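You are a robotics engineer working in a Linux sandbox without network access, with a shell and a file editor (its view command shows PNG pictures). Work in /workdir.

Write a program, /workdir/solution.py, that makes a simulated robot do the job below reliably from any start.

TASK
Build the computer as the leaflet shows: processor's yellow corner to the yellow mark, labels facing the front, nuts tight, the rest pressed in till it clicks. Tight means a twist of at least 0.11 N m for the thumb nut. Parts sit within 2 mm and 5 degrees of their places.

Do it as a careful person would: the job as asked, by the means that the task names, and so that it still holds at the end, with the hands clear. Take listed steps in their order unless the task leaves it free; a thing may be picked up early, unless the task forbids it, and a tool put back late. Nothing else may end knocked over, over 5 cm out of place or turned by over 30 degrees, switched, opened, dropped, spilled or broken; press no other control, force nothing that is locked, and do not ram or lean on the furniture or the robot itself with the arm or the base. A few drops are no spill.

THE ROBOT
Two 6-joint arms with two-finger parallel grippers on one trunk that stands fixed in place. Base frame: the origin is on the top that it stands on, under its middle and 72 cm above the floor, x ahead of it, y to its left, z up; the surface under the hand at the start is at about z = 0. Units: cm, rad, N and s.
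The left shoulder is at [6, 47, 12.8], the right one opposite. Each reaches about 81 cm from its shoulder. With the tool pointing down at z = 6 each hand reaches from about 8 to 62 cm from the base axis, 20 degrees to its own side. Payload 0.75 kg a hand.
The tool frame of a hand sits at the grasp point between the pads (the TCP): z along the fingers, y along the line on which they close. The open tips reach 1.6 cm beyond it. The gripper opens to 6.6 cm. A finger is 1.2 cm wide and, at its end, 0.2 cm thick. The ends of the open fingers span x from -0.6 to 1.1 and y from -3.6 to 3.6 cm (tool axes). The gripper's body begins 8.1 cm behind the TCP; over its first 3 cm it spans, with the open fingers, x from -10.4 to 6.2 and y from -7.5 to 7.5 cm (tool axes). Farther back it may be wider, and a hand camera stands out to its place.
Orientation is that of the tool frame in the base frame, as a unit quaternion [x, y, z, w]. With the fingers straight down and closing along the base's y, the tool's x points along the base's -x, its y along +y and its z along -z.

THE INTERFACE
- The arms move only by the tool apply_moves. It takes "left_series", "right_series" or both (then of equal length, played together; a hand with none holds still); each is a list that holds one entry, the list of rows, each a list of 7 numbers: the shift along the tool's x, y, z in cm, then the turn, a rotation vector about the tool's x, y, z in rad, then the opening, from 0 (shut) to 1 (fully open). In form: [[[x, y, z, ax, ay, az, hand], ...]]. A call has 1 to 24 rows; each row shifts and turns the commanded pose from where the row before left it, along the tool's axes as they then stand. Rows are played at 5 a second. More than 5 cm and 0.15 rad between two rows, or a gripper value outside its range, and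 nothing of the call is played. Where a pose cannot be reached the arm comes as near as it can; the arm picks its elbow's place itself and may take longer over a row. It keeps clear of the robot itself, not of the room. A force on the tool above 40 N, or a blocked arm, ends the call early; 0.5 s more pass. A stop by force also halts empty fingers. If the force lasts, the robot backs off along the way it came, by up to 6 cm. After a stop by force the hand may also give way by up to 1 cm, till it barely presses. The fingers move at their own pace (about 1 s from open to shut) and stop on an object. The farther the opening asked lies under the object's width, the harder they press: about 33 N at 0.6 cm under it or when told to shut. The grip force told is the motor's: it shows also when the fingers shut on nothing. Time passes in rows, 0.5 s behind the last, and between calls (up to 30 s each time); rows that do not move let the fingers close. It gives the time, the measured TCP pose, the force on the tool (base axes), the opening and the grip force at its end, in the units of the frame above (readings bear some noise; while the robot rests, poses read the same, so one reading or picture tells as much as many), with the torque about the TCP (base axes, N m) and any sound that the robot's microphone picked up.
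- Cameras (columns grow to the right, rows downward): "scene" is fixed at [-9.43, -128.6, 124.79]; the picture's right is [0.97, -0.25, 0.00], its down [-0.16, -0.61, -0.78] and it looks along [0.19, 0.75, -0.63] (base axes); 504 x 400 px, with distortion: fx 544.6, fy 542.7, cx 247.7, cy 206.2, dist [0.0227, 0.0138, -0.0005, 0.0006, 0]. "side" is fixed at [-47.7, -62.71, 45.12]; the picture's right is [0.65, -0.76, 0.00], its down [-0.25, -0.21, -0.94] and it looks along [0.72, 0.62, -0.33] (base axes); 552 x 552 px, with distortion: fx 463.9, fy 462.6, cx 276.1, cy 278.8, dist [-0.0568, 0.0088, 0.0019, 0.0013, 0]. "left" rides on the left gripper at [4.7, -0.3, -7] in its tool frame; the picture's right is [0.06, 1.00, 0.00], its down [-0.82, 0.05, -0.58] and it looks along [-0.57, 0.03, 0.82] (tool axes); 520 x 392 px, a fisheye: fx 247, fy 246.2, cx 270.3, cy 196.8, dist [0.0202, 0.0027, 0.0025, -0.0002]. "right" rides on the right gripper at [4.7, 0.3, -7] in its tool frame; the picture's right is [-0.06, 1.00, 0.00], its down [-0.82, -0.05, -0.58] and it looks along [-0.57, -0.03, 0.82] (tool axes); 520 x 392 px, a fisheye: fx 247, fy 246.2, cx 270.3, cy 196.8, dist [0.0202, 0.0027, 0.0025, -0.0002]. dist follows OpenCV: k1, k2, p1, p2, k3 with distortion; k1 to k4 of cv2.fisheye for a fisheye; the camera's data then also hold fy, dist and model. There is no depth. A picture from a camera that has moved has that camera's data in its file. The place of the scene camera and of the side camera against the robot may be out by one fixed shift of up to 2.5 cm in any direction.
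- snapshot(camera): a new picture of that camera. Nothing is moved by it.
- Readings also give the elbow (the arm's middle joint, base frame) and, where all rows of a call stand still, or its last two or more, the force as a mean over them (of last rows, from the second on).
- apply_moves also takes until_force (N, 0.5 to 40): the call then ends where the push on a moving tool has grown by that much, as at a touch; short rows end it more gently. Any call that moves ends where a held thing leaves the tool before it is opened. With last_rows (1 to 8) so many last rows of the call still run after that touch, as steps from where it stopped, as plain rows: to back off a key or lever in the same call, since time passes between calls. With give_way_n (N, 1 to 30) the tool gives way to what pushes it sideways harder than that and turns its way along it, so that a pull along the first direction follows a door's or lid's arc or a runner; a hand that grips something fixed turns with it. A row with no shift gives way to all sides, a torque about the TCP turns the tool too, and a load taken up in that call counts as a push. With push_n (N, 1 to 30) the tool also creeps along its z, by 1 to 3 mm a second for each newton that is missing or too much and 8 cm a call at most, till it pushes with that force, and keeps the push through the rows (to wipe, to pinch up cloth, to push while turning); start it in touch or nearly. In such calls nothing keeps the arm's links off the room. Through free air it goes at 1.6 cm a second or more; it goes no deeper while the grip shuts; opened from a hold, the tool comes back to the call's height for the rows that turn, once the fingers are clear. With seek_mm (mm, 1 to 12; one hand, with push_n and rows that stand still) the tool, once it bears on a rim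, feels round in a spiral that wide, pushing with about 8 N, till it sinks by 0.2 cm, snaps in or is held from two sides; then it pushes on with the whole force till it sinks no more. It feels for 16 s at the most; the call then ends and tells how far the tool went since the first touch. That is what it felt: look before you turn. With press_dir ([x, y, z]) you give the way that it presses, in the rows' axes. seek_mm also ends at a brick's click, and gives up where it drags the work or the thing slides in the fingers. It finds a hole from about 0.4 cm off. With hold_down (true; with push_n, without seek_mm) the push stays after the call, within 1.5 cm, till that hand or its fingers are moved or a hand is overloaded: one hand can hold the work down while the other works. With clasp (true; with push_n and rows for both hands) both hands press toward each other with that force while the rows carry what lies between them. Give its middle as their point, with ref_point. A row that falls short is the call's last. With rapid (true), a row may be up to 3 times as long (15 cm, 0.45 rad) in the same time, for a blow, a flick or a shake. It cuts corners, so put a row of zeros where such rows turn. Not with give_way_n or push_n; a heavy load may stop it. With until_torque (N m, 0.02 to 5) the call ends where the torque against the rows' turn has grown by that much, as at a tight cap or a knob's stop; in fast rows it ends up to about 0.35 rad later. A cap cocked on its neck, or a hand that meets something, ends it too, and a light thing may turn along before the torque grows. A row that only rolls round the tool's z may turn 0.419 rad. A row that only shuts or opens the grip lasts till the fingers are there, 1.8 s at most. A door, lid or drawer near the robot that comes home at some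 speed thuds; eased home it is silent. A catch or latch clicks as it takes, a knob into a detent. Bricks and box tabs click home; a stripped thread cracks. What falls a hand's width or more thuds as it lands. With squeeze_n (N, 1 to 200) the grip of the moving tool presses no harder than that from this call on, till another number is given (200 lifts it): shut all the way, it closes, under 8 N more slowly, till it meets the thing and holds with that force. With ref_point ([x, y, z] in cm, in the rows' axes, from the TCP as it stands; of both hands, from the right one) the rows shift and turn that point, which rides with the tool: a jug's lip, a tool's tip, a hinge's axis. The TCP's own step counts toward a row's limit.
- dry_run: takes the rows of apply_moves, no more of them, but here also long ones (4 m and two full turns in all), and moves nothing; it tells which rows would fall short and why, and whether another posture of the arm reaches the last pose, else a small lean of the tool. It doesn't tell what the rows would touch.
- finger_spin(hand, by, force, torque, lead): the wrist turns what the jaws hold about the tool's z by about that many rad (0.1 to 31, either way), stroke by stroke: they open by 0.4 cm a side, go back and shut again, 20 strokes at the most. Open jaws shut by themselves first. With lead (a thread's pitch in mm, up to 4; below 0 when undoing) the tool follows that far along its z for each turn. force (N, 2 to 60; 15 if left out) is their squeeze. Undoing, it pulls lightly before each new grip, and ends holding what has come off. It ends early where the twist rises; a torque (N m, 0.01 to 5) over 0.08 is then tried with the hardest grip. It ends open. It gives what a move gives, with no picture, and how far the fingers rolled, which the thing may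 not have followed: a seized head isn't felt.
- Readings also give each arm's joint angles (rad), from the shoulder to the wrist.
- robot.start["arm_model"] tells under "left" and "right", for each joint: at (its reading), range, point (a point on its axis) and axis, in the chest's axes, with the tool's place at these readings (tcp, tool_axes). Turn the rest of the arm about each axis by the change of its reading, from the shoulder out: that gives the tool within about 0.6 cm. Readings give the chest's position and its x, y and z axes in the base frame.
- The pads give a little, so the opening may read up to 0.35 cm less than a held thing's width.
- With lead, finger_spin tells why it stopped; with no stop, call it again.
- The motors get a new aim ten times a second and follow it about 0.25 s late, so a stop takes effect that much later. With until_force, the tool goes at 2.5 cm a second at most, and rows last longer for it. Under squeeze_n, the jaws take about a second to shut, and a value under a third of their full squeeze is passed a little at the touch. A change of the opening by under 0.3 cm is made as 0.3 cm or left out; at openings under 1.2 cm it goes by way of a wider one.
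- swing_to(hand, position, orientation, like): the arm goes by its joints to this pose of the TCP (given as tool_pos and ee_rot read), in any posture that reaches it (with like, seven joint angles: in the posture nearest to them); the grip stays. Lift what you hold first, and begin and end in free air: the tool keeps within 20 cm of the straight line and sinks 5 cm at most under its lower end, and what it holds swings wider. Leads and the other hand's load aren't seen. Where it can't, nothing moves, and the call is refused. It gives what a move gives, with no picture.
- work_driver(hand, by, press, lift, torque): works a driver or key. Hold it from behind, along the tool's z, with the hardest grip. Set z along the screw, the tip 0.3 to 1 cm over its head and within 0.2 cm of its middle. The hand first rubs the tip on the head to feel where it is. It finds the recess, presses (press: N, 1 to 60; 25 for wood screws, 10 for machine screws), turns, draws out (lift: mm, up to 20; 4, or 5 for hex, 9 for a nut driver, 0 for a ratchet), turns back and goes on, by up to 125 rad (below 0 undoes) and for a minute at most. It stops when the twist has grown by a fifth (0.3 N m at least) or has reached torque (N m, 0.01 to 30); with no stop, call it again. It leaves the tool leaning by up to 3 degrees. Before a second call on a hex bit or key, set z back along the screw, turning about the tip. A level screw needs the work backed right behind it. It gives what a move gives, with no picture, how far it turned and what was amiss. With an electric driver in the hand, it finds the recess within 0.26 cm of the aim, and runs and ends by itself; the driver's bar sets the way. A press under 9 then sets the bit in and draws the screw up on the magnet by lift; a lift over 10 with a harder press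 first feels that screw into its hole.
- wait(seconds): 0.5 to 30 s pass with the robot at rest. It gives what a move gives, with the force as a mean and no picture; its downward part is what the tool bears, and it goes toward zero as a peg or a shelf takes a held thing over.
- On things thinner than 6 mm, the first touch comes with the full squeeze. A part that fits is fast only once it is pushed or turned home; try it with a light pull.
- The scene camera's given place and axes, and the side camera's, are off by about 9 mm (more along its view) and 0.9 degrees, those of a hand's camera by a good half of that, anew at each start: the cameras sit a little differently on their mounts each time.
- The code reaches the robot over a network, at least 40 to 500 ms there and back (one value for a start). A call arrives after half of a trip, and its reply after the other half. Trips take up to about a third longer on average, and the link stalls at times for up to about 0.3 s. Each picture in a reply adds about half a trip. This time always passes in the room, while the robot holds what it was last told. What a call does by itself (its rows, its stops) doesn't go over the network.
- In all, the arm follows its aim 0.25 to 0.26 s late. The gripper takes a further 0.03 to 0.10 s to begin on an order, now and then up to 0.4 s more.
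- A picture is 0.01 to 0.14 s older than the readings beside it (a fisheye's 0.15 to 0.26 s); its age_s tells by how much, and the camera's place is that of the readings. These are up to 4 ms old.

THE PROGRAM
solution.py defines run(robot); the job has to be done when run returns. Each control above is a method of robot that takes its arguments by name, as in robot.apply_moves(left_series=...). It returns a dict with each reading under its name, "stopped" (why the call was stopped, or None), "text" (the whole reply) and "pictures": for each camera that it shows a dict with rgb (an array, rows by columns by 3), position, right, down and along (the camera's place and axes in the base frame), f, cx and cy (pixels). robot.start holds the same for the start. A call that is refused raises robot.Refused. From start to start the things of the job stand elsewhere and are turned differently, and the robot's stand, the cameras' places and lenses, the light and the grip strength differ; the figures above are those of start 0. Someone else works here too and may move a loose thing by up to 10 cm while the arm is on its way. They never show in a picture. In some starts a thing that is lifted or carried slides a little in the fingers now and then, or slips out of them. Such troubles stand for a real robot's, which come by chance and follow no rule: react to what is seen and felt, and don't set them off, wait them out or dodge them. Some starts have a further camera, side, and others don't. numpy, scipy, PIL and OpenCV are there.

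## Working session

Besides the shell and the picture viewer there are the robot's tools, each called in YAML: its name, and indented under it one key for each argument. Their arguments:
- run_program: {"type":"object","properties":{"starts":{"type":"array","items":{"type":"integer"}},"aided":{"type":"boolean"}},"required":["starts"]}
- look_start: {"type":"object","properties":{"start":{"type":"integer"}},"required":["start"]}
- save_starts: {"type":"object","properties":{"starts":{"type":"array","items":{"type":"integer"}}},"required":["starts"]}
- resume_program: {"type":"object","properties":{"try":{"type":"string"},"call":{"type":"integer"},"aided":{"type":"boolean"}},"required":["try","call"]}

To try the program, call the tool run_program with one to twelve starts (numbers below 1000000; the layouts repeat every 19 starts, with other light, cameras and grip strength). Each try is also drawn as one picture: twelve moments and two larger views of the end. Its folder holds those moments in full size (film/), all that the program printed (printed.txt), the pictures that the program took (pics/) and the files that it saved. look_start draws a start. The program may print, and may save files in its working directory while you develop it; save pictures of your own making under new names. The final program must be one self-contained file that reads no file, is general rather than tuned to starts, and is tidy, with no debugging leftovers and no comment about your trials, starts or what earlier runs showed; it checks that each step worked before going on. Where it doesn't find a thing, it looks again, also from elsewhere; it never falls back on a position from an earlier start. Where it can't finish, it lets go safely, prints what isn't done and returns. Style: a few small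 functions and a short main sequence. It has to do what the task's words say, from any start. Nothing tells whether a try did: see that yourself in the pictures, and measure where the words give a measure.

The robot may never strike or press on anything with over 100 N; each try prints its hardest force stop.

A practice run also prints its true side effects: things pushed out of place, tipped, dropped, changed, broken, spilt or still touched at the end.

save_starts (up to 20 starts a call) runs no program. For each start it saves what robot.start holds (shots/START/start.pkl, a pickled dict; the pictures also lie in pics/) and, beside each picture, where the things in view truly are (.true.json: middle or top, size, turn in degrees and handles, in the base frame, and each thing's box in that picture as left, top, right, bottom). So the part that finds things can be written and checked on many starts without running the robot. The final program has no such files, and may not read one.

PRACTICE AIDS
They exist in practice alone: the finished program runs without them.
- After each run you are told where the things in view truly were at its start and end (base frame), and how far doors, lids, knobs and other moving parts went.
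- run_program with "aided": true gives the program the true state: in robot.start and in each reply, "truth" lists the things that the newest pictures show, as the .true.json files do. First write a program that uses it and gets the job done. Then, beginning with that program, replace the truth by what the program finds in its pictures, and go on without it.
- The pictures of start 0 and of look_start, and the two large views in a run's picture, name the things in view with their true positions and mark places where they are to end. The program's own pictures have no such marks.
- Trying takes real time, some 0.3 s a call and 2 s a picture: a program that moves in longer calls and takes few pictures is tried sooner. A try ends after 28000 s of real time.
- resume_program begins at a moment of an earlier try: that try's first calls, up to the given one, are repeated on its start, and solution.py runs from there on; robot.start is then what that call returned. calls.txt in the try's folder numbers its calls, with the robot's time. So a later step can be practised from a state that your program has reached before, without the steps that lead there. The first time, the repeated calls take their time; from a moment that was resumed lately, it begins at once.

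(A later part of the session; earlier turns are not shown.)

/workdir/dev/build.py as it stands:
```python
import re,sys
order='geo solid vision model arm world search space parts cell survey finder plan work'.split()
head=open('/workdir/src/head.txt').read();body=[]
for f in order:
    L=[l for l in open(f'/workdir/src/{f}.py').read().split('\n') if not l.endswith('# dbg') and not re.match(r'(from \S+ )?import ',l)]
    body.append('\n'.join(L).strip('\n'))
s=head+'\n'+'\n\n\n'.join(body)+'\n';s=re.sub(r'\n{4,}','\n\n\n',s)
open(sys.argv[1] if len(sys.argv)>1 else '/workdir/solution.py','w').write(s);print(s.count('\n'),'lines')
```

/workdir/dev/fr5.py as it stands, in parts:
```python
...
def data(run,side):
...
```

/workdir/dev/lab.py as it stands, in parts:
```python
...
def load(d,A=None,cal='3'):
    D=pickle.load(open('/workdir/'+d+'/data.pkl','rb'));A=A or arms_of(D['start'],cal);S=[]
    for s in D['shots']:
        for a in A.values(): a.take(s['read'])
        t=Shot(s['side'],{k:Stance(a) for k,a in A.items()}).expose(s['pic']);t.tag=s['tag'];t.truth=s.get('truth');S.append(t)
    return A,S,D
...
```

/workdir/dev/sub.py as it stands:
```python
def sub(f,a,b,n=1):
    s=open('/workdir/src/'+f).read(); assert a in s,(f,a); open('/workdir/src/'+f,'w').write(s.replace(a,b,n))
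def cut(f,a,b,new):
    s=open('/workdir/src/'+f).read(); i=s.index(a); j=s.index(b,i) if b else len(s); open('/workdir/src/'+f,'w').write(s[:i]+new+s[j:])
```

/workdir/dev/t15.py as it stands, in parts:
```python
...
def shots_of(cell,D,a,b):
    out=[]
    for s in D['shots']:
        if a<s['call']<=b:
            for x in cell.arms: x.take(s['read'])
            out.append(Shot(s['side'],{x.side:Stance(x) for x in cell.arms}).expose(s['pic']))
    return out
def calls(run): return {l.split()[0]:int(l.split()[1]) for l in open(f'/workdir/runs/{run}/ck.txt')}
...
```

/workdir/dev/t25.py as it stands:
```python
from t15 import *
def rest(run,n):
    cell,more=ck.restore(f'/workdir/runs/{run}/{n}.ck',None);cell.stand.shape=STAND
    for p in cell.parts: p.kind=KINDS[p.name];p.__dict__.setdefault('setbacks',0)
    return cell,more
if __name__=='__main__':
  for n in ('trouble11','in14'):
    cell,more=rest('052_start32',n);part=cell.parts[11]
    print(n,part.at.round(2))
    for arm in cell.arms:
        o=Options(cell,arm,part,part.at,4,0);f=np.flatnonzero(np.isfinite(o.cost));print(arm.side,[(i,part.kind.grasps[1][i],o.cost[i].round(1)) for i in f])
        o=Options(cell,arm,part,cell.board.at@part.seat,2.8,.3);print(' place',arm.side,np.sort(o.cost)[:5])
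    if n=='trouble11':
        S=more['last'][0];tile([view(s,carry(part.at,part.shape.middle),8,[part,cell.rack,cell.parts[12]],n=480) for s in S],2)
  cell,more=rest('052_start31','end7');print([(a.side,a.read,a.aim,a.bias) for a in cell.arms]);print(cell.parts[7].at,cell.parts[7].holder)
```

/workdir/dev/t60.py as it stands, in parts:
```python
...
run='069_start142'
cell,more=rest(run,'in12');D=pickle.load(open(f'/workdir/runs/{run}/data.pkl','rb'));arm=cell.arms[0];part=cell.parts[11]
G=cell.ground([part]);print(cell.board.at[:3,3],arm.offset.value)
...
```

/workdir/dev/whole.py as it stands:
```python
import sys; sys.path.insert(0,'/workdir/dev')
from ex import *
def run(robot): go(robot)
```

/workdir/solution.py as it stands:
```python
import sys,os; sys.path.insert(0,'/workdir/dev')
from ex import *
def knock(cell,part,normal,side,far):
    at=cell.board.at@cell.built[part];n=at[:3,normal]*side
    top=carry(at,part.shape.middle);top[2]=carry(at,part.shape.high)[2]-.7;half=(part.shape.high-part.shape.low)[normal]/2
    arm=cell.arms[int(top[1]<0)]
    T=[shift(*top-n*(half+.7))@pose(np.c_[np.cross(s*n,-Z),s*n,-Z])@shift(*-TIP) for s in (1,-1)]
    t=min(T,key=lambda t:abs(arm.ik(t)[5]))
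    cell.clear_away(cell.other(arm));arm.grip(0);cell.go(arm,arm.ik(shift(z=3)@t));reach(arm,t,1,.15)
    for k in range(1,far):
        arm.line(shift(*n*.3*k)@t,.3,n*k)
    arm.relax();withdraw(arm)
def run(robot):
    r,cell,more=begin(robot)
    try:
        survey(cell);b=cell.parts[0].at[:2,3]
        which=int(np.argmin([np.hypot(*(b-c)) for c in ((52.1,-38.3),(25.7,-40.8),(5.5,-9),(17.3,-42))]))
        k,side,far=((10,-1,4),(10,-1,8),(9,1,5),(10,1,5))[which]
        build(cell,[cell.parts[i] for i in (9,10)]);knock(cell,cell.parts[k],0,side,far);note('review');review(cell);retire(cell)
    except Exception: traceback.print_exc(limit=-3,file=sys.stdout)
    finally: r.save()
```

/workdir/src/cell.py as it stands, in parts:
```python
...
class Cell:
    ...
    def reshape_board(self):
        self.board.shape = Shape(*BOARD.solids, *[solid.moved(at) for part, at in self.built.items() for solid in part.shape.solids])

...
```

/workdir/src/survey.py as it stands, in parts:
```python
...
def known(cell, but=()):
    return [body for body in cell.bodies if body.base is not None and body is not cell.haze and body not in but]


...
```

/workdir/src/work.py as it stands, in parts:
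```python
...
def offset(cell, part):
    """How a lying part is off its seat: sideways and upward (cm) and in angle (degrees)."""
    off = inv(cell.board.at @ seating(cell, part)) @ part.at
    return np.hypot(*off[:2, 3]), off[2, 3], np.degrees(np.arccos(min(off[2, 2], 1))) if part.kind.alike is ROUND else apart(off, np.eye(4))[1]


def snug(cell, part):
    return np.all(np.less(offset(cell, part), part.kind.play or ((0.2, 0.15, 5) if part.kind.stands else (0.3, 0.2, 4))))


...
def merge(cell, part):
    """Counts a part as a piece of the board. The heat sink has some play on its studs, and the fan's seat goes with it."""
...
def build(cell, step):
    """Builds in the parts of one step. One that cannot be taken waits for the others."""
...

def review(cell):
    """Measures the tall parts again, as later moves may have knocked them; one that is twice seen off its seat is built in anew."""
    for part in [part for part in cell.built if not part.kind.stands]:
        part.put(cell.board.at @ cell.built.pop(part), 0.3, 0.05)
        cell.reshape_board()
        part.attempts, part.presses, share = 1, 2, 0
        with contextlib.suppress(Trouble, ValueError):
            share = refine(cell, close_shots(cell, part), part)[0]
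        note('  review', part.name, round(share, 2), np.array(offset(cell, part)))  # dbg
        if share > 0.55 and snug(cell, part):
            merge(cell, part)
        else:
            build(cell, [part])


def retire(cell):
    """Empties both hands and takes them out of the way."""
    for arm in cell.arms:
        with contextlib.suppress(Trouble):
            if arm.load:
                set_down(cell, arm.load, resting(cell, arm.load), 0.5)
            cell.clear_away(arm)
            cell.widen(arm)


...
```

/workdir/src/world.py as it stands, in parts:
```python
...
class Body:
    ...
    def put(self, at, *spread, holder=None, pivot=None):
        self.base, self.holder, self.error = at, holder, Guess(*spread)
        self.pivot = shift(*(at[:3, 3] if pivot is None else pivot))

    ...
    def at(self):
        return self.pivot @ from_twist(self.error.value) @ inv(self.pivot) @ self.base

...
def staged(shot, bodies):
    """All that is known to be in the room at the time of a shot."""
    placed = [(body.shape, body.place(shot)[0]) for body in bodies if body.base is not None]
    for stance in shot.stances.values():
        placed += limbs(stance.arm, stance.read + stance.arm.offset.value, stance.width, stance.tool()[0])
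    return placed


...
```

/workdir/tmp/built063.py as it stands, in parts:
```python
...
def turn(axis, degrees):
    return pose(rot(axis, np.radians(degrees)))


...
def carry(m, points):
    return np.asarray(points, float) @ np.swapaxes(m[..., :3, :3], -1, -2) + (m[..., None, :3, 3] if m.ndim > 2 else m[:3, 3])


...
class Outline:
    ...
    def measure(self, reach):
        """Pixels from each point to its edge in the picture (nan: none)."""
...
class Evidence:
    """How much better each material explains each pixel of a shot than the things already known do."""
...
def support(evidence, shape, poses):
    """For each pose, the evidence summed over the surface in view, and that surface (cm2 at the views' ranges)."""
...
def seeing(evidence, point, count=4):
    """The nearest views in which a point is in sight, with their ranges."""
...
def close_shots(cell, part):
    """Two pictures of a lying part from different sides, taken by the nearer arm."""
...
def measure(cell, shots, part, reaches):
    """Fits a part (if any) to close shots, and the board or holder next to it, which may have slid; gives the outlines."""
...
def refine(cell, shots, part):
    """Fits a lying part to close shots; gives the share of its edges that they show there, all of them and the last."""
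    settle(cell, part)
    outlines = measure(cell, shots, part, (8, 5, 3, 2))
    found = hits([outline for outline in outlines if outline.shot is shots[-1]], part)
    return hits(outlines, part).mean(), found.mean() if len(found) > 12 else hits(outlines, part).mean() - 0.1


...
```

```bash
cd /workdir/dev; cat > t61.py <<'EOF'
from t25 import *
A=np.arange(-48,49,4)
def test(run,ckn,k,S,cell):
    part=cell.parts[k];seat=cell.built.pop(part);cell.reshape_board();part.base=None
    t=time.time();measure(cell,S,None,(8,5,3,2))
    ev=[Evidence(s,staged(s,known(cell))) for s in S];at=cell.board.at@seat;ax=int(np.argmax((part.shape.high-part.shape.low)[:2]))
    P=np.array([at@turn(ax,a) for a in A]);sc,area=support(seeing(ev,carry(at,part.shape.middle)),part.shape,P)
    res=[]
    for a in (0,A[sc.argmax()]):
        part.put(at@turn(ax,a),.3,.05);sh=refine(cell,S,part)[0];res.append((int(a),round(float(sh),2),np.round(offset(cell,part),1).tolist()))
    print(run,part.name,'best',A[sc.argmax()],'score',int(sc.max()),'at0',int(sc[12]),'near',int(sc[11:14].max()),'area',int(area[12]),res,round(time.time()-t,1),flush=True)
    cell.built[part]=seat;part.base=None;cell.reshape_board()
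import world,arm as armmod
for run,ckn,order in [(f'070_start{s}','in14',None) for s in (107,108,110,161)]+[(f'072_start{s}','in10',(9,10)) for s in (126,127,129,182)]+[('071_start126','in12',(11,12)),('071_start182','in12',(11,12))]:
    cell,more=rest(run,ckn);D=pickle.load(open(f'/workdir/runs/{run}/data.pkl','rb'));C=calls(run)
    if order is None:
        names=[n for n in C if n.endswith('b') and n.startswith('in')];prev=C['in14']
        if C['in13']>prev: cell,more=rest(run,'in13');prev=C['in13']
        for n in names:
            S=shots_of(cell,D,prev,C[n])[:2];prev=C[n];test(run,ckn,int(n[2:-1]),S,cell)
    else:
        if C['in%d'%order[0]]>C[ckn]: ckn='in%d'%order[0];cell,more=rest(run,ckn)
        S=shots_of(cell,D,C[ckn],9999)
        for i,p in enumerate(list(cell.built)):
            test(run,ckn,cell.parts.index(p),S[2*i:2*i+2] if run not in('072_start129','072_start182','071_start182') else S[:2],cell)
EOF
sed -i 's/^import world,arm as armmod/import finder;finder.note=lambda *a,**k:0/' t61.py; timeout 560 python t61.py
```

```text
070_start107 memory stick best 0 score 52 at0 52 near 52 area 46 [(0, 0.7, [0.0, 0.1, 0.4]), (0, 0.71, [0.0, 0.1, 0.4])] 3.1
070_start107 memory stick best 0 score 56 at0 56 near 56 area 42 [(0, 0.69, [0.1, 0.1, 0.9]), (0, 0.69, [0.1, 0.1, 0.8])] 2.8
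070_start107 network card best 0 score 47 at0 47 near 47 area 40 [(0, 0.78, [0.0, 0.0, 0.8]), (0, 0.8, [0.0, 0.0, 0.8])] 2.5
070_start107 graphics card best 0 score 175 at0 175 near 175 area 110 [(0, 0.72, [0.1, 0.0, 0.4]), (0, 0.72, [0.1, 0.0, 0.4])] 2.6
070_start107 drive best 0 score 123 at0 123 near 123 area 73 [(0, 0.98, [0.0, -0.0, 0.2]), (0, 0.99, [0.0, -0.0, 0.2])] 1.8
070_start107 drive best 0 score 62 at0 62 near 62 area 54 [(0, 0.98, [0.1, 0.0, 0.4]), (0, 0.98, [0.1, 0.0, 0.4])] 2.3
070_start108 memory stick best -4 score 53 at0 50 near 53 area 42 [(0, 0.43, [0.1, 0.1, 1.3]), (-4, 0.43, [0.1, 0.1, 1.1])] 2.9
070_start108 memory stick best 0 score 35 at0 35 near 35 area 40 [(0, 0.69, [0.1, 0.1, 0.5]), (0, 0.69, [0.1, 0.1, 0.5])] 2.4
070_start108 graphics card best 0 score 218 at0 218 near 218 area 116 [(0, 0.8, [0.0, 0.0, 0.3]), (0, 0.8, [0.0, 0.0, 0.3])] 2.7
070_start108 network card best 0 score 47 at0 47 near 47 area 42 [(0, 0.81, [0.2, 0.0, 2.9]), (0, 0.81, [0.2, 0.0, 2.9])] 2.1
070_start108 drive best 0 score 106 at0 106 near 106 area 79 [(0, 0.88, [0.0, 0.0, 0.3]), (0, 0.88, [0.0, 0.0, 0.3])] 2.7
070_start108 drive best 0 score 133 at0 133 near 133 area 87 [(0, 0.89, [0.1, 0.1, 0.3]), (0, 0.89, [0.1, 0.1, 0.3])] 2.2
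070_start110 memory stick best 4 score 36 at0 29 near 36 area 47 [(0, 0.64, [0.1, 0.1, 1.2]), (4, 0.64, [0.1, 0.1, 1.2])] 2.8
070_start110 memory stick best 0 score 38 at0 38 near 38 area 38 [(0, 0.72, [0.0, -0.0, 1.1]), (0, 0.72, [0.0, -0.0, 1.1])] 3.0
070_start110 network card best 0 score 63 at0 63 near 63 area 45 [(0, 0.76, [0.0, 0.1, 0.5]), (0, 0.76, [0.0, 0.1, 0.5])] 1.5
070_start110 graphics card best 0 score 169 at0 169 near 169 area 87 [(0, 0.72, [0.0, -0.0, 0.3]), (0, 0.72, [0.0, -0.0, 0.3])] 2.5
070_start110 drive best 0 score 91 at0 91 near 91 area 52 [(0, 0.92, [0.1, -0.0, 0.3]), (0, 0.92, [0.0, -0.0, 0.3])] 2.7
070_start110 drive best 0 score 162 at0 162 near 162 area 81 [(0, 0.9, [0.0, 0.0, 0.2]), (0, 0.9, [0.0, 0.0, 0.2])] 2.3
070_start161 memory stick best -4 score 62 at0 59 near 62 area 34 [(0, 0.62, [0.1, 0.0, 0.3]), (-4, 0.63, [0.1, 0.0, 0.2])] 2.6
070_start161 memory stick best 0 score 38 at0 38 near 38 area 42 [(0, 0.7, [0.1, 0.0, 0.8]), (0, 0.7, [0.1, 0.0, 0.8])] 2.6
070_start161 graphics card best 0 score 222 at0 222 near 222 area 124 [(0, 0.87, [0.1, 0.0, 0.2]), (0, 0.87, [0.1, 0.0, 0.2])] 2.5
070_start161 network card best 0 score 54 at0 54 near 54 area 41 [(0, 0.8, [0.1, 0.1, 1.0]), (0, 0.8, [0.1, 0.1, 1.0])] 2.6
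070_start161 drive best 0 score 136 at0 136 near 136 area 74 [(0, 0.98, [0.1, 0.0, 0.2]), (0, 0.98, [0.1, 0.0, 0.2])] 2.1
070_start161 drive best 0 score 115 at0 115 near 115 area 68 [(0, 0.97, [0.0, 0.0, 0.2]), (0, 0.97, [0.0, 0.0, 0.2])] 1.7
072_start126 memory stick best 0 score 62 at0 62 near 62 area 48 [(0, 0.73, [0.0, 0.0, 0.3]), (0, 0.72, [0.0, 0.0, 0.4])] 1.5
072_start126 memory stick best -12 score 41 at0 16 near 30 area 41 [(0, 0.6, [0.4, 0.6, 3.3]), (-12, 0.74, [0.0, 0.0, 12.7])] 1.7
072_start127 memory stick best 0 score 52 at0 52 near 52 area 44 [(0, 0.75, [0.0, 0.0, 0.9]), (0, 0.75, [0.0, 0.0, 1.0])] 1.7
072_start127 memory stick best -48 score 118 at0 0 near 7 area 47 [(0, 0.24, [0.4, -0.1, 3.8]), (-48, 0.75, [0.0, 0.2, 49.7])] 1.5
072_start129 memory stick best 16 score 80 at0 37 near 51 area 43 [(0, 0.69, [0.1, 0.0, 14.0]), (16, 0.82, [0.1, 0.1, 17.1])] 1.5
072_start129 memory stick best 0 score 26 at0 26 near 26 area 43 [(0, 0.6, [0.1, 0.0, 0.7]), (0, 0.59, [0.1, 0.0, 0.8])] 1.5
072_start182 memory stick best -44 score 58 at0 41 near 42 area 34 [(0, 0.52, [0.2, 0.1, 1.7]), (-44, 0.68, [0.2, 0.4, 47.3])] 1.6
072_start182 memory stick best 16 score 64 at0 8 near 20 area 34 [(0, 0.63, [0.3, 0.2, 6.7]), (16, 0.88, [0.0, 0.0, 15.0])] 1.6
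071_start126 network card best 0 score 73 at0 73 near 73 area 47 [(0, 0.73, [0.1, 0.0, 1.5]), (0, 0.75, [0.1, 0.0, 1.5])] 1.5
071_start126 graphics card best -8 score 145 at0 79 near 122 area 84 [(0, 0.92, [0.1, -0.0, 8.4]), (-8, 0.91, [0.1, -0.0, 8.5])] 1.4
071_start182 network card best -8 score 82 at0 61 near 77 area 49 [(0, 0.82, [0.1, 0.1, 8.0]), (-8, 0.81, [0.1, 0.1, 8.2])] 1.4
071_start182 graphics card best 0 score 153 at0 153 near 153 area 86 [(0, 0.88, [0.0, 0.0, 0.2]), (0, 0.88, [0.0, 0.0, 0.2])] 1.4
```

```bash
cd /workdir/dev; cat > e.py <<'EOF'
from sub import *
cut('work.py','def review(cell','def retire(','''def knocked(cell, part):
    """Looks at a tall part in its slot, trying each lean; tells whether it is clearly off its seat."""
    shots, axis = close_shots(cell, part), np.argmax((part.shape.high - part.shape.low)[:2])
    measure(cell, shots, None, (8, 5, 3, 2))
    views = seeing([Evidence(shot, staged(shot, known(cell, [part]))) for shot in shots], carry(part.at, part.shape.middle))
    poses = np.array([cell.board.at @ part.seat @ turn(axis, lean) for lean in sorted(range(-48, 49, 4), key=abs)])
    part.put(poses[support(views, part.shape, poses)[0].argmax()], 0.3, 0.05)
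    share = refine(cell, shots, part)[0]
    note('  review', part.name, round(share, 2), np.array(offset(cell, part)))  # dbg
    return share < 0.25 or (share > 0.6 and not snug(cell, part))


def review(cell):
    """Checks the tall parts, as later moves may have knocked them; one that is twice seen off its seat is built in anew."""
    for part in [part for part in cell.built if not part.kind.stands]:
        part.put(cell.board.at @ cell.built.pop(part), 0.3, 0.05)
        cell.reshape_board()
        try:
            loose = all(knocked(cell, part) for _ in range(2))
        except (Trouble, ValueError):
            loose = False
        if loose:
            part.attempts = 1
            build(cell, [part])
        else:
            merge(cell, part)


''')
EOF
python e.py; grep -n "def known" -A4 ../src/*.py
```

```text
../src/survey.py:14:def known(cell, but=()):
../src/survey.py-15-    return [body for body in cell.bodies if body.base is not None and body is not cell.haze and body not in but]
../src/survey.py-16-
../src/survey.py-17-
../src/survey.py-18-def sight_board(cell, shot):
```

run_program:
  starts: [126,127,129,182]

```text
start 126: the program ran to its end; ended at 857 s after 433 calls; force stops 0; side effects: none; picture: runs/073_start126/film.png
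truly, at the start (base frame, cm): processor middle [28.2, -18.7, 1.5], turned -8.0 degrees; heat sink middle [25.1, -43.2, 1.7], turned 26.0 degrees; thumb nut middle [34.4, -15.2, 1.5], turned 58.0 degrees; thumb nut middle [34.2, -20.0, 2.6], turned -88.0 degrees; thumb nut middle [34.4, -23.5, 2.6], turned -88.0 degrees; thumb nut middle [34.5, -27.0, 2.6], turned -88.0 degrees; cooling fan middle [9.2, -29.5, 0.8], turned 159.0 degrees; memory stick middle [38.1, 35.6, 2.3], turned -8.0 degrees; memory stick middle [37.4, 31.2, 2.3], turned -8.0 degrees; graphics card middle [39.5, 45.7, 4.1], turned -98.0 degrees; network card middle [15.8, 19.3, 0.4], turned 160.0 degrees; disk drive middle [38.7, -30.8, 5.6], turned -88.0 degrees; disk drive middle [43.3, -30.6, 5.6], turned -88.0 degrees; coin cell middle [28.3, -23.5, 1.5], turned -88.0 degrees; beeper middle [52.1, -38.3, 0.6], turned 45.0 degrees; mainboard frame middle [33.8, 4.0, 2.5], turned -90.0 degrees
truly, at the end (base frame, cm): processor middle [28.2, -18.7, 1.5], turned -8.0 degrees; heat sink middle [25.1, -43.2, 1.7], turned 26.0 degrees; thumb nut middle [34.4, -15.2, 1.5], turned 58.0 degrees; thumb nut middle [34.2, -20.0, 2.6], turned -88.0 degrees; thumb nut middle [34.4, -23.5, 2.6], turned -88.0 degrees; thumb nut middle [34.5, -27.0, 2.6], turned -88.0 degrees; cooling fan middle [9.2, -29.5, 0.8], turned 159.0 degrees; memory stick middle [25.8, 5.4, 3.9], turned -91.0 degrees; memory stick middle [28.0, 5.4, 3.9], turned -91.0 degrees; graphics card middle [39.5, 45.7, 4.1], turned -98.0 degrees; network card middle [15.8, 19.3, 0.4], turned 160.0 degrees; disk drive middle [38.7, -30.8, 5.6], turned -88.0 degrees; disk drive middle [43.3, -30.6, 5.6], turned -88.0 degrees; coin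 cell middle [28.3, -23.5, 1.5], turned -88.0 degrees; beeper middle [52.1, -38.3, 0.6], turned 45.0 degrees; card holder middle [38.5, 38.4, 1.3], turned -98.0 degrees
memory stick: trying again, as the memory stick did not go in

start 127: the program ran to its end; ended at 669 s after 307 calls; force stops 0; side effects: none; picture: runs/073_start127/film.png
truly, at the start (base frame, cm): processor middle [20.3, -19.3, 1.5], turned -10.0 degrees; heat sink middle [34.0, -21.8, 2.3], turned -87.0 degrees; thumb nut middle [26.3, -17.3, 2.6], turned -90.0 degrees; thumb nut middle [26.3, -20.8, 2.6], turned -90.0 degrees; thumb nut middle [26.3, -24.3, 2.6], turned -90.0 degrees; thumb nut middle [26.3, -27.8, 2.6], turned -90.0 degrees; cooling fan middle [35.0, -45.5, 0.8], turned 108.0 degrees; memory stick middle [29.0, 30.2, 2.3], turned -6.0 degrees; memory stick middle [28.5, 25.7, 2.3], turned -6.0 degrees; graphics card middle [30.1, 40.2, 4.1], turned -96.0 degrees; network card middle [27.5, 45.8, 0.5], turned 147.0 degrees; disk drive middle [30.3, -31.8, 5.6], turned -90.0 degrees; disk drive middle [34.9, -31.8, 5.6], turned -90.0 degrees; coin cell middle [20.2, -24.1, 1.5], turned -90.0 degrees; beeper middle [25.7, -40.8, 0.6], turned -36.0 degrees; mainboard frame middle [33.8, 4.0, 2.5], turned -90.0 degrees
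truly, at the end (base frame, cm): processor middle [20.3, -19.3, 1.5], turned -10.0 degrees; heat sink middle [34.0, -21.8, 2.3], turned -87.0 degrees; thumb nut middle [26.3, -17.3, 2.6], turned -90.0 degrees; thumb nut middle [26.3, -20.8, 2.6], turned -90.0 degrees; thumb nut middle [26.3, -24.3, 2.6], turned -90.0 degrees; thumb nut middle [26.3, -27.8, 2.6], turned -90.0 degrees; cooling fan middle [35.0, -45.5, 0.8], turned 108.0 degrees; memory stick middle [25.9, 5.3, 3.9], turned -90.0 degrees; memory stick middle [28.1, 5.2, 3.9], turned -90.0 degrees; graphics card middle [30.2, 40.4, 4.1], turned -97.0 degrees; network card middle [27.5, 45.8, 0.5], turned 148.0 degrees; disk drive middle [30.3, -31.8, 5.6], turned -90.0 degrees; disk drive middle [34.9, -31.8, 5.6], turned -90.0 degrees; coin cell middle [20.2, -24.1, 1.5], turned -90.0 degrees; beeper middle [25.7, -40.8, 0.6], turned -36.0 degrees; card holder middle [29.3, 33.1, 1.3], turned -97.0 degrees

start 129: the program ran to its end; ended at 760 s after 423 calls; force stops 0; side effects: none; picture: runs/073_start129/film.png
truly, at the start (base frame, cm): processor middle [21.1, -24.5, 1.5], turned -12.0 degrees; heat sink middle [51.8, -32.7, 1.7], turned 179.0 degrees; thumb nut middle [27.2, -22.6, 2.6], turned -92.0 degrees; thumb nut middle [27.1, -26.1, 2.6], turned -92.0 degrees; thumb nut middle [27.0, -29.6, 2.6], turned -92.0 degrees; thumb nut middle [25.6, -41.8, 1.5], turned -152.0 degrees; cooling fan middle [39.0, -24.0, 1.4], turned 1.0 degrees; memory stick middle [29.5, 30.8, 2.3], turned 9.0 degrees; memory stick middle [30.2, 26.3, 2.3], turned 9.0 degrees; graphics card middle [28.0, 40.8, 4.1], turned -81.0 degrees; network card middle [52.8, 23.7, 0.4],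 turned -122.0 degrees; disk drive middle [30.8, -37.2, 5.6], turned -92.0 degrees; disk drive middle [35.4, -37.4, 5.6], turned -92.0 degrees; coin cell middle [20.9, -29.3, 1.5], turned -92.0 degrees; beeper middle [5.5, -9.0, 0.6], turned 59.0 degrees; mainboard frame middle [28.8, -1.0, 2.5], turned -90.0 degrees
truly, at the end (base frame, cm): processor middle [21.1, -24.5, 1.5], turned -12.0 degrees; heat sink middle [51.8, -32.7, 1.7], turned 179.0 degrees; thumb nut middle [27.2, -22.6, 2.6], turned -92.0 degrees; thumb nut middle [27.1, -26.1, 2.6], turned -92.0 degrees; thumb nut middle [27.0, -29.6, 2.6], turned -92.0 degrees; thumb nut middle [25.6, -41.8, 1.5], turned -152.0 degrees; cooling fan middle [39.0, -24.0, 1.4], turned 1.0 degrees; memory stick middle [20.8, 0.3, 3.9], turned -90.0 degrees; memory stick middle [23.0, 0.2, 3.9], turned -90.0 degrees; graphics card middle [27.9, 40.9, 4.1], turned -81.0 degrees; network card middle [52.8, 23.7, 0.4], turned -122.0 degrees; disk drive middle [30.8, -37.2, 5.6], turned -92.0 degrees; disk drive middle [35.4, -37.4, 5.6], turned -92.0 degrees; coin cell middle [20.9, -29.3, 1.5], turned -92.0 degrees; beeper middle [5.5, -9.0, 0.6], turned 59.0 degrees; card holder middle [29.0, 33.6, 1.3], turned -81.0 degrees
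memory stick: trying again, as the memory stick is stuck
memory stick: trying again, as the memory stick did not go in

start 182: the program ran to its end; ended at 524 s after 266 calls; force stops 0; side effects: none; picture: runs/073_start182/film.png
truly, at the start (base frame, cm): processor middle [21.2, -18.5, 1.5], turned -11.0 degrees; heat sink middle [43.5, -27.0, 1.8], turned -63.0 degrees; thumb nut middle [27.3, -15.7, 1.5], turned -37.0 degrees; thumb nut middle [27.2, -20.2, 2.6], turned -91.0 degrees; thumb nut middle [27.1, -23.7, 2.6], turned -91.0 degrees; thumb nut middle [27.0, -27.2, 2.6], turned -91.0 degrees; cooling fan middle [10.3, 5.2, 0.8], turned -104.0 degrees; memory stick middle [31.7, 32.9, 2.3], turned -27.0 degrees; memory stick middle [29.7, 28.9, 2.3], turned -27.0 degrees; graphics card middle [36.2, 42.0, 4.1], turned -117.0 degrees; network card middle [30.8, 39.9, 2.9], turned -94.0 degrees; disk drive middle [30.9, -31.3, 5.6], turned -91.0 degrees; disk drive middle [35.5, -31.4, 5.6], turned -91.0 degrees; coin cell middle [21.0, -23.3, 1.5], turned -91.0 degrees; beeper middle [17.3, -42.0, 0.6], turned -127.0 degrees; mainboard frame middle [33.8, 4.0, 2.5], turned -90.0 degrees
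truly, at the end (base frame, cm): processor middle [21.2, -18.5, 1.5], turned -11.0 degrees; heat sink middle [43.5, -27.0, 1.8], turned -63.0 degrees; thumb nut middle [27.3, -15.7, 1.5], turned -37.0 degrees; thumb nut middle [27.2, -20.2, 2.6], turned -91.0 degrees; thumb nut middle [27.1, -23.7, 2.6], turned -91.0 degrees; thumb nut middle [27.0, -27.2, 2.6], turned -91.0 degrees; cooling fan middle [10.3, 5.2, 0.8], turned -104.0 degrees; memory stick middle [26.5, 5.1, 3.8], turned -90.0 degrees; memory stick middle [28.2, 5.1, 3.9], turned -90.0 degrees; graphics card middle [36.2, 41.9, 4.1], turned -117.0 degrees; network card middle [30.6, 39.9, 2.9], turned -93.0 degrees; disk drive middle [30.9, -31.3, 5.6], turned -91.0 degrees; disk drive middle [35.5, -31.4, 5.6], turned -91.0 degrees; coin cell middle [21.0, -23.3, 1.5], turned -91.0 degrees; beeper middle [17.3, -42.0, 0.6], turned -127.0 degrees; mainboard frame middle [33.8, 4.0, 2.5], turned -90.0 degrees
memory stick: trying again, as no way to hold the memory stick
memory stick: trying again, as no way to hold the memory stick
memory stick: trying again, as no way to hold the memory stick
memory stick: trying again, as no way to hold the memory stick
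memory stick: trying again, as no way to hold the memory stick
Traceback (most recent call last):
  File "/workdir/src/work.py", line 488, in advance
    return fasten(cell, part) if fits and not jammed else deliver(cell, part, shots)
                                                          ~~~~~~~^^^^^^^^^^^^^^^^^^^
  File "/workdir/src/work.py", line 317, in deliver
    plan, final = next_leg(cell, part)
                  ~~~~~~~~^^^^^^^^^^^^
  File "/workdir/src/plan.py", line 183, in next_leg
    raise Trouble(f"no way to hold the {part.name}")
arm.Trouble: no way to hold the memory stick

During handling of the above exception, another exception occurred:

Traceback (most recent call last):
  File "/workdir/src/work.py", line 531, in build
    note(f"!! {trouble}", [(arm.reply['stopped'] or '')[:70] for arm in cell.arms]); mark(cell, 'trouble')  # dbg
                                                                                     ~~~~^^^^^^^^^^^^^^^^^
  File "/workdir/src/work.py", line 3, in <lambda>
    import builtins; mark = lambda cell, tag: builtins.MARK(cell, tag)  # dbg
                                              ~~~~~~~~~~~~~^^^^^^^^^^^
  File "/workdir/dev/ex.py", line 13, in MARK
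    if tag=='trouble' and (COUNT[f'{tag}{CUR[0]}']>=LIMIT['troubles'] or time.time()-T0>60*LIMIT['minutes']): raise Cap(name)
                                                                                                              ^^^^^^^^^^^^^^^
ex.Cap: trouble10e
```

```bash
cd /workdir; cp dev/whole.py solution.py; cd dev; python build.py /workdir/tmp/built074.py; python chk.py /workdir/tmp/built074.py 2>&1 | tail; cat chk.py | head -20
```

```text
2235 lines
unused ['run'] ['__builtins__', '__doc__', 'run']
twice []
import ast,builtins,symtable,sys
src=open(sys.argv[1] if len(sys.argv)>1 else '/workdir/solution.py').read();t=ast.parse(src)
def walk(s,g):
    for x in s.get_symbols():
        if x.is_global() and x.is_referenced() and x.get_name() not in g and not hasattr(builtins,x.get_name()) and s.get_name()!='top': print('undefined',x.get_name(),s.get_name())
    for c in s.get_children(): walk(c,g)
ns={};exec(compile(src,'s','exec'),ns);walk(symtable.symtable(src,'s','exec'),ns)
names=[n.id for n in ast.walk(t) if isinstance(n,ast.Name) and isinstance(n.ctx,ast.Load)]+[n.attr for n in ast.walk(t) if isinstance(n,ast.Attribute) and isinstance(n.ctx,ast.Load)]
print('unused',[n.name for n in ast.walk(t) if isinstance(n,(ast.FunctionDef,ast.ClassDef)) and n.name not in names and n.name!='__init__'],[k for k in ns if k not in names])
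import collections
top=[n.name for n in t.body if isinstance(n,(ast.FunctionDef,ast.ClassDef))]+[x.id for n in t.body if isinstance(n,(ast.Assign,ast.For)) for tg in (n.targets if isinstance(n,ast.Assign) else [n.target]) for x in ast.walk(tg) if isinstance(x,ast.Name) and isinstance(x.ctx,ast.Store)]
print('twice',[k for k,v in collections.Counter(top).items() if v>1])
```

run_program:
  starts: [197,198,200,201]

```text
start 197: the program ran to its end; ended at 3162 s after 1688 calls; force stops 0; side effects: none; picture: runs/074_start197/film.png
truly, at the start (base frame, cm): processor middle [28.1, -18.5, 1.5], turned -10.0 degrees; heat sink middle [48.9, -36.8, 1.8], turned -82.0 degrees; thumb nut middle [34.1, -16.4, 2.6], turned -90.0 degrees; thumb nut middle [34.1, -19.9, 2.6], turned -90.0 degrees; thumb nut middle [34.1, -23.4, 2.6], turned -90.0 degrees; thumb nut middle [34.2, -26.9, 2.6], turned -90.0 degrees; cooling fan middle [27.4, -32.3, 1.4], turned -166.0 degrees; memory stick middle [33.0, 29.6, 2.3], turned 3.0 degrees; memory stick middle [33.3, 25.1, 2.3], turned 3.0 degrees; graphics card middle [32.6, 39.7, 4.1], turned -87.0 degrees; network card middle [21.9, 51.5, 0.4], turned 71.0 degrees; disk drive middle [38.2, -30.9, 5.6], turned -90.0 degrees; disk drive middle [42.8, -30.8, 5.6], turned -90.0 degrees; coin cell middle [28.0, -23.3, 1.5], turned -90.0 degrees; beeper middle [32.9, -40.9, 0.6], turned 145.0 degrees; mainboard frame middle [33.8, 4.0, 2.5], turned -90.0 degrees
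truly, at the end (base frame, cm): processor middle [35.5, 4.5, 2.5], turned -91.0 degrees; heat sink middle [35.5, 4.5, 4.4], turned -90.0 degrees; thumb nut middle [38.5, 9.2, 5.3], turned -72.0 degrees; thumb nut middle [32.4, -0.2, 5.3], turned -86.0 degrees; thumb nut middle [32.5, 9.2, 5.3], turned 24.0 degrees; thumb nut middle [38.4, -0.2, 5.3], turned -57.0 degrees; cooling fan middle [35.5, 4.5, 6.5], turned 0.0 degrees; memory stick middle [25.9, 5.0, 4.0], turned -91.0 degrees; memory stick middle [28.1, 5.0, 3.9], turned -91.0 degrees; graphics card middle [35.8, 14.2, 5.9], turned -91.0 degrees; network card middle [39.6, 18.1, 5.5], turned -90.0 degrees; disk drive middle [29.5, -7.1, 6.6], turned -91.0 degrees; disk drive middle [37.5, -7.2, 6.6], turned -91.0 degrees; coin cell middle [27.2, 16.6, 2.4], turned -135.0 degrees; beeper middle [25.8, 13.6, 2.6], turned 73.0 degrees; card holder middle [32.9, 32.4, 1.3], turned -87.0 degrees
unseen []
processor: trying again, as the processor has slipped out
real 1613

start 198: the program ran to its end; ended at 3241 s after 1751 calls; force stops 0; side effects: none; picture: runs/074_start198/film.png
truly, at the start (base frame, cm): processor middle [25.8, -21.4, 1.5], turned -6.0 degrees; heat sink middle [60.6, -23.6, 1.7], turned 21.0 degrees; thumb nut middle [31.6, -19.0, 2.6], turned -86.0 degrees; thumb nut middle [31.9, -22.5, 2.6], turned -86.0 degrees; thumb nut middle [32.1, -26.0, 2.6], turned -86.0 degrees; thumb nut middle [33.7, -39.0, 1.0], turned -109.0 degrees; cooling fan middle [12.0, -20.3, 0.8], turned -61.0 degrees; memory stick middle [33.5, 31.1, 2.3], turned -1.0 degrees; memory stick middle [33.5, 26.6, 2.3], turned -1.0 degrees; graphics card middle [33.6, 41.2, 4.1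], turned -91.0 degrees; network card middle [25.7, 48.4, 0.4], turned -4.0 degrees; disk drive middle [36.6, -33.2, 5.6], turned -86.0 degrees; disk drive middle [41.2, -32.9, 5.6], turned -86.0 degrees; coin cell middle [26.0, -26.2, 1.5], turned -86.0 degrees; beeper middle [29.7, -34.7, 1.2], turned -166.0 degrees; mainboard frame middle [33.8, 4.0, 2.5], turned -90.0 degrees
truly, at the end (base frame, cm): processor middle [34.9, 5.2, 2.5], turned -90.0 degrees; heat sink middle [34.9, 5.1, 4.4], turned 90.0 degrees; thumb nut middle [37.9, 9.8, 5.3], turned -128.0 degrees; thumb nut middle [32.0, 0.4, 5.3], turned -130.0 degrees; thumb nut middle [31.9, 9.8, 5.3], turned 28.0 degrees; thumb nut middle [38.0, 0.4, 5.3], turned -25.0 degrees; cooling fan middle [34.9, 5.1, 6.5], turned -180.0 degrees; memory stick middle [25.4, 5.5, 3.9], turned -90.0 degrees; memory stick middle [27.5, 5.5, 3.9], turned -90.0 degrees; graphics card middle [35.1, 14.9, 5.9], turned -90.0 degrees; network card middle [38.8, 18.8, 5.5], turned -89.0 degrees; disk drive middle [29.2, -6.6, 6.6], turned -90.0 degrees; disk drive middle [37.2, -6.6, 6.6], turned -90.0 degrees; coin cell middle [26.5, 17.1, 2.4], turned -72.0 degrees; beeper middle [25.1, 14.1, 2.6], turned 51.0 degrees; card holder middle [33.0, 33.9, 1.3], turned -91.0 degrees
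unseen []
real 1654

start 200: the program ran to its end; ended at 3117 s after 1616 calls; force stops 1, the hardest at 40 N; side effects: none; picture: runs/074_start200/film.png
truly, at the start (base frame, cm): processor middle [30.9, -19.4, 1.5], turned -20.0 degrees; heat sink middle [52.6, -29.0, 1.8], turned -45.0 degrees; thumb nut middle [37.1, -18.5, 2.6], turned -100.0 degrees; thumb nut middle [36.5, -22.0, 2.6], turned -100.0 degrees; thumb nut middle [35.9, -25.4, 2.6], turned -100.0 degrees; thumb nut middle [32.9, -38.1, 1.0], turned -130.0 degrees; cooling fan middle [27.8, -31.7, 1.4], turned 151.0 degrees; memory stick middle [31.3, 36.2, 2.3], turned -33.0 degrees; memory stick middle [28.9, 32.4, 2.3], turned -33.0 degrees; graphics card middle [36.8, 44.7, 4.1], turned -123.0 degrees; network card middle [28.6, 42.2, 1.0], turned 158.0 degrees; disk drive middle [38.5, -33.5, 5.6], turned -100.0 degrees; disk drive middle [43.0, -34.4, 5.6], turned -100.0 degrees; coin cell middle [29.9, -24.1, 1.5], turned -100.0 degrees; beeper middle [13.7, -27.8, 0.6], turned 64.0 degrees; mainboard frame middle [33.8, 4.0, 2.5], turned -90.0 degrees
truly, at the end (base frame, cm): heat sink middle [35.4, 4.7, 4.4], turned -90.0 degrees; thumb nut middle [38.5, 9.5, 5.3], turned -36.0 degrees; thumb nut middle [32.5, 0.1, 5.3], turned 8.0 degrees; thumb nut middle [32.5, 9.5, 5.3], turned 23.0 degrees; thumb nut middle [38.5, 0.1, 5.3], turned -52.0 degrees; cooling fan middle [35.4, 4.7, 6.5], turned 0.0 degrees; memory stick middle [25.9, 5.1, 3.9], turned -90.0 degrees; memory stick middle [28.1, 5.1, 4.0], turned -90.0 degrees; graphics card middle [35.7, 14.5, 5.9], turned -90.0 degrees; network card middle [39.4, 18.4, 5.5], turned -89.0 degrees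; disk drive middle [29.7, -6.9, 6.6], turned -90.0 degrees; disk drive middle [37.7, -6.9, 6.6], turned -90.0 degrees; coin cell middle [27.1, 16.7, 2.4], turned -112.0 degrees; card holder middle [32.9, 38.5, 1.3], turned -123.0 degrees; parts holder middle [37.2, -27.1, 1.3], turned -101.0 degrees; mainboard frame middle [33.7, 4.1, 2.5], turned -90.0 degrees
unseen []
thumb nut: trying again, as the right hand was held up
thumb nut: trying again, as the thumb nut did not go in
real 1574

start 201: the program ran to its end; ended at 2623 s after 1528 calls; force stops 0; side effects: none; picture: runs/074_start201/film.png
truly, at the start (base frame, cm): processor middle [21.2, -18.5, 1.5], turned -11.0 degrees; heat sink middle [43.5, -27.0, 1.8], turned -63.0 degrees; thumb nut middle [27.3, -15.7, 1.5], turned -37.0 degrees; thumb nut middle [27.2, -20.2, 2.6], turned -91.0 degrees; thumb nut middle [27.1, -23.7, 2.6], turned -91.0 degrees; thumb nut middle [27.0, -27.2, 2.6], turned -91.0 degrees; cooling fan middle [10.3, 5.2, 0.8], turned -104.0 degrees; memory stick middle [31.7, 32.9, 2.3], turned -27.0 degrees; memory stick middle [29.7, 28.9, 2.3], turned -27.0 degrees; graphics card middle [36.2, 42.0, 4.1], turned -117.0 degrees; network card middle [30.8, 40.0, 2.9], turned -94.0 degrees; disk drive middle [30.9, -31.3, 5.6], turned -91.0 degrees; disk drive middle [35.5, -31.4, 5.6], turned -91.0 degrees; coin cell middle [21.0, -23.3, 1.5], turned -91.0 degrees; beeper middle [17.3, -42.0, 0.6], turned -127.0 degrees; mainboard frame middle [33.8, 4.0, 2.5], turned -90.0 degrees
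truly, at the end (base frame, cm): processor middle [35.4, 4.5, 2.5], turned -90.0 degrees; heat sink middle [35.4, 4.5, 4.4], turned -90.0 degrees; thumb nut middle [38.4, 9.2, 5.3], turned 38.0 degrees; thumb nut middle [32.4, -0.2, 5.3], turned -170.0 degrees; thumb nut middle [32.4, 9.2, 5.3], turned 3.0 degrees; thumb nut middle [38.4, -0.2, 5.3], turned -16.0 degrees; cooling fan middle [35.4, 4.5, 6.5], turned 0.0 degrees; memory stick middle [25.8, 5.0, 3.9], turned -90.0 degrees; memory stick middle [28.0, 5.0, 3.9], turned -90.0 degrees; graphics card middle [35.6, 14.3, 5.9], turned -90.0 degrees; network card middle [39.4, 18.2, 5.5], turned -90.0 degrees; disk drive middle [29.5, -7.1, 6.6], turned -90.0 degrees; disk drive middle [37.5, -7.2, 6.6], turned -90.0 degrees; coin cell middle [27.1, 16.6, 2.4], turned -17.0 degrees; beeper middle [25.6, 13.6, 2.6], turned 36.0 degrees; card holder middle [33.0, 35.5, 1.3], turned -117.0 degrees
unseen []
beeper: trying again, as the beeper is not where it was
real 1426
```

```bash
cd /workdir; for s in 197 198 200 201; do echo == $s; grep -n "blocked\|POP\|##\|dragged\|!!" runs/074_start$s/log.txt | cut -c1-260; grep "review" runs/074_start$s/log.txt | sed 's/  review //' | tr '\n' ';' ; echo; grep twists runs/074_start$s/log.txt | sed 's/.*twists//' | tr '\n' ' '; echo; done; sed -n 1,22p runs/074_start201/log.txt | cut -c1-200
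```

```text
== 197
40:    straddle 0.94 [ 0.01 -0.03 -0.06]    ## ['stopped in row 6 (right hand): the held thing left the tool; the commanded pose is now the measured one'] [ 28.54 -18.99   6.93] [0.89 0.13 1.95 0.03 1.03 1.12]
41:!! the processor has slipped out ['', '']
208:    ## off left [ 0.41 -0.74 -0.85] [ -0.06  29.56 -22.64  -4.38  -9.47  21.06]
memory stick 0.46 [ 0.08 -0.05  1.38];memory stick 0.74 [0.27 0.1  4.48];memory stick 0.6 [0.06 0.11 1.45];memory stick 0.37 [ 0.09 -0.02  2.1 ];memory stick 0.71 [0.15 0.06 2.66];network card 0.73 [0.06 0.11 0.95];graphics card 0.83 [0.07 0.01 0.48];memory stick 0.45 [ 0.09 -0.01  1.44];memory stick 0.65 [0.07 0.12 1.44];network card 0.73 [0.06 0.04 1.36];graphics card 0.84 [0.03 0.04 0.69];drive 0.96 [ 0.04 -0.07  0.36];drive 0.98 [ 0.06 -0.02  0.67];
 [0.11 0.14 0.14 0.16 0.19 0.14 0.1  0.12 0.18] 1.65  [0.19 0.16 0.12 0.08 0.21 0.19 0.14 0.15 0.1 ] 1.65  [0.03 0.08 0.07 0.09 0.13 0.13 0.14 0.13 0.12] 1.63  [0.12 0.21 0.13 0.07 0.06 0.11 0.16 0.15 0.1 ] 1.63  [0.02 0.04 0.01 0.02 0.03 0.01 0.04 0.04 0.01] 1.67  [0.08 0.08 0.1  0.12 0.11 0.14 0.22 0.23 0.1 ] 1.67  [0.1  0.18 0.19 0.15 0.15 0.12 0.12 0.19 0.2 ] 1.63  [0.15 0.2  0.2  0.18 0.16 0.17 0.12 0.15 0.16] 1.65  [0.13 0.05 0.08 0.1  0.22 0.2  0.13 0.08 0.13] 1.65 
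== 198
71:    blocked False [0.4  0.13 0.1 ] [0.06 0.17 0.16] None
memory stick 0.56 [0.05 0.18 0.74];memory stick 0.58 [0.07 0.03 0.78];memory stick 0.42 [0.1  0.12 1.67];memory stick 0.61 [0.07 0.07 0.12];network card 0.62 [0.09 0.08 0.63];graphics card 0.78 [0.11 0.05 0.84];memory stick 0.8 [0.05 0.09 0.75];memory stick 0.57 [0.07 0.01 0.19];network card 0.69 [0.06 0.1  0.5 ];graphics card 0.8 [ 0.05 -0.    0.29];drive 1.0 [ 0.06 -0.04  0.27];drive 0.97 [0.05 0.01 0.23];
 [-0.04  0.02  0.04  0.08  0.08  0.06  0.02  0.12  0.07] 1.61  [ 0.03  0.02  0.04  0.    0.02  0.04 -0.    0.07  0.02] 1.69  [0.07 0.06 0.08 0.11 0.13 0.17 0.2  0.15 0.12] 1.64  [0.15 0.21 0.15 0.15 0.13 0.18 0.15 0.07 0.11] 1.51  [0.11 0.12 0.13 0.15 0.13 0.16 0.12 0.12 0.17] 1.64  [0.15 0.15 0.08 0.14 0.17 0.21 0.2  0.05 0.15] 1.64  [0.1  0.17 0.17 0.19 0.19 0.11 0.11 0.11 0.2 ] 1.66  [0.15 0.11 0.12 0.14 0.13 0.15 0.17 0.09 0.14] 1.66  [0.12 0.09 0.15 0.19 0.14 0.2  0.21 0.16 0.09] 1.64  [0.13 0.19 0.18 0.15 0.05 0.16 0.24 0.21 0.16] 1.64 
== 200
74:    ## ['stopped in row 2 (right hand): the force on the tool passed its limit at 40 N (the readings are from after the stop); the commanded pose is now the measured one'] [ 31.05 -39.51   1.97] [-0.02 -0.16  2.64  0.88  0.51  1.86]
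75:    blocked False [0.13 0.12 0.16] [-0.07 -0.05  0.16] stopped in row 2 (right hand): the force on the tool passed its limit at 40 N (the readings are from after the stop); the commanded pose is now the measured one
76:!! the right hand was held up ['', '']
104:!! the thumb nut did not go in ['', '']
180:    ## off left [-1.06  0.61 -0.62] [ 11.28  -0.84   6.5   18.97 -13.07  25.24]
203:    ## off left [ 1.16 -0.06 -1.6 ] [ 26.28  33.66 -24.62 -34.82 -11.22  71.53]
256:    ## off left [ 1.12 -0.51 -0.35] [ 11.86  10.31   7.94  31.98 -24.23  -0.04]
memory stick 0.56 [0.02 0.09 0.78];memory stick 0.69 [0.05 0.04 1.08];memory stick 0.6 [0.07 0.1  1.73];memory stick 0.63 [0.06 0.04 0.93];network card 0.77 [0.09 0.13 0.77];graphics card 0.8 [ 0.04 -0.01  0.19];memory stick 0.58 [0.07 0.07 0.87];memory stick 0.9 [0.05 0.03 0.96];network card 0.73 [ 0.12 -0.02  1.55];graphics card 0.78 [ 0.06 -0.    0.49];drive 0.96 [ 0.07 -0.03  0.34];drive 0.96 [ 0.01 -0.    0.47];
 [0.12 0.12 0.09 0.09 0.1  0.16 0.17 0.14 0.14] 1.65  [0.12 0.15 0.24 0.2  0.08 0.09 0.09 0.2  0.13] 1.65  [0.05 0.12 0.18 0.2  0.19 0.16 0.09 0.09 0.13] 1.65  [0.19 0.13 0.07 0.1  0.2  0.21 0.25 0.19 0.15] 1.65  [0.12 0.11 0.13 0.12 0.12 0.19 0.15 0.1  0.12] 1.63  [0.13 0.17 0.17 0.1  0.15 0.09 0.2  0.2  0.09] 1.65  [0.2  0.21 0.15 0.16 0.15 0.15 0.09 0.17 0.22] 1.65  [0.13 0.11 0.13 0.15 0.17 0.18 0.1  0.09 0.12] 1.65 
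== 201
6:!! the beeper is not where it was ['', '']
134:    ## off left [ 1.02 -0.69 -0.05] [16.1   0.81 -6.85  1.68  3.11 30.96]
194:    ## off right [-1.21  0.74  0.91] [ 12.81  -5.29 -12.9    3.33  15.43  24.44]
memory stick 0.5 [0.03 0.04 0.32];memory stick 0.79 [0.03 0.05 0.54];memory stick 0.59 [0.02 0.03 0.67];memory stick 0.59 [ 0.04 -0.    0.7 ];network card 0.79 [ 0.1  -0.04  1.47];graphics card 0.85 [0.   0.04 0.24];memory stick 0.6 [ 0.03 -0.01  0.63];memory stick 0.75 [0.06 0.01 1.21];network card 0.74 [0.06 0.09 0.77];graphics card 0.81 [ 0.05 -0.01  0.39];drive 0.95 [0.04 0.02 0.07];drive 0.96 [0.1  0.07 0.76];
 [0.08 0.09 0.12 0.17 0.22 0.18 0.13 0.08 0.14] 1.65  [0.18 0.15 0.14 0.09 0.13 0.2  0.18 0.13 0.12] 1.63  [0.08 0.11 0.17 0.15 0.23 0.18 0.25 0.2  0.14] 1.63  [0.14 0.13 0.21 0.19 0.16 0.11 0.21 0.22 0.23] 1.63  [0.09 0.12 0.22 0.17 0.25 0.24 0.14 0.12 0.13] 1.66  [0.15 0.16 0.14 0.16 0.18 0.24 0.22 0.21 0.15] 1.66  [0.06 0.05 0.17 0.17 0.27 0.27 0.2  0.1  0.17] 1.65  [0.15 0.18 0.16 0.11 0.12 0.13 0.2  0.17 0.12] 1.63 
    merits [12, 22, 27]
    refined ['31/34', '27/28']
    dot [0.84 0.3 ] [-0. -0.  1.]
beeper r 2.8 tilt 35 relay
    refined ['31/34', '27/28', '0/40']
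!! the beeper is not where it was ['', '']
@trouble0 99
    merits [17, 18, 27]
    refined ['33/44', '33/41']
coin cell r 3.1 tilt 0 relay
    refined ['32/44', '33/40', '45/53']
    straddle 0.71 [ 0.03  0.06 -0.07]    held 41 52 [ 0.01  0.03 -0.05] [ 0.9  -0.02  0.  ]
    refined ['48/50', '33/34']
coin cell l 11.2 tilt 0 
    refined ['46/49', '33/36', '46/53']
    straddle -0.05 [-0.01 -0.07  0.36]  0N [-0.01 -0.11  0.61]    4N [-0.05  0.01  0.34]    4N [-0.05 -0.    0.33]  
    held 44 54 [-0.01 -0.09  0.  ] [-0.17  0.03 -0.  ]
    carrier board 638 0.75
    held 28 51 [-0.01 -0.07  0.02] [0.13 0.03 0.03]
  lined 1 [ 0.02  0.01 -0.05] [-0.3  0.1 -0.2]
@over1 169
    entered [-0.    0.02  0.32]
```

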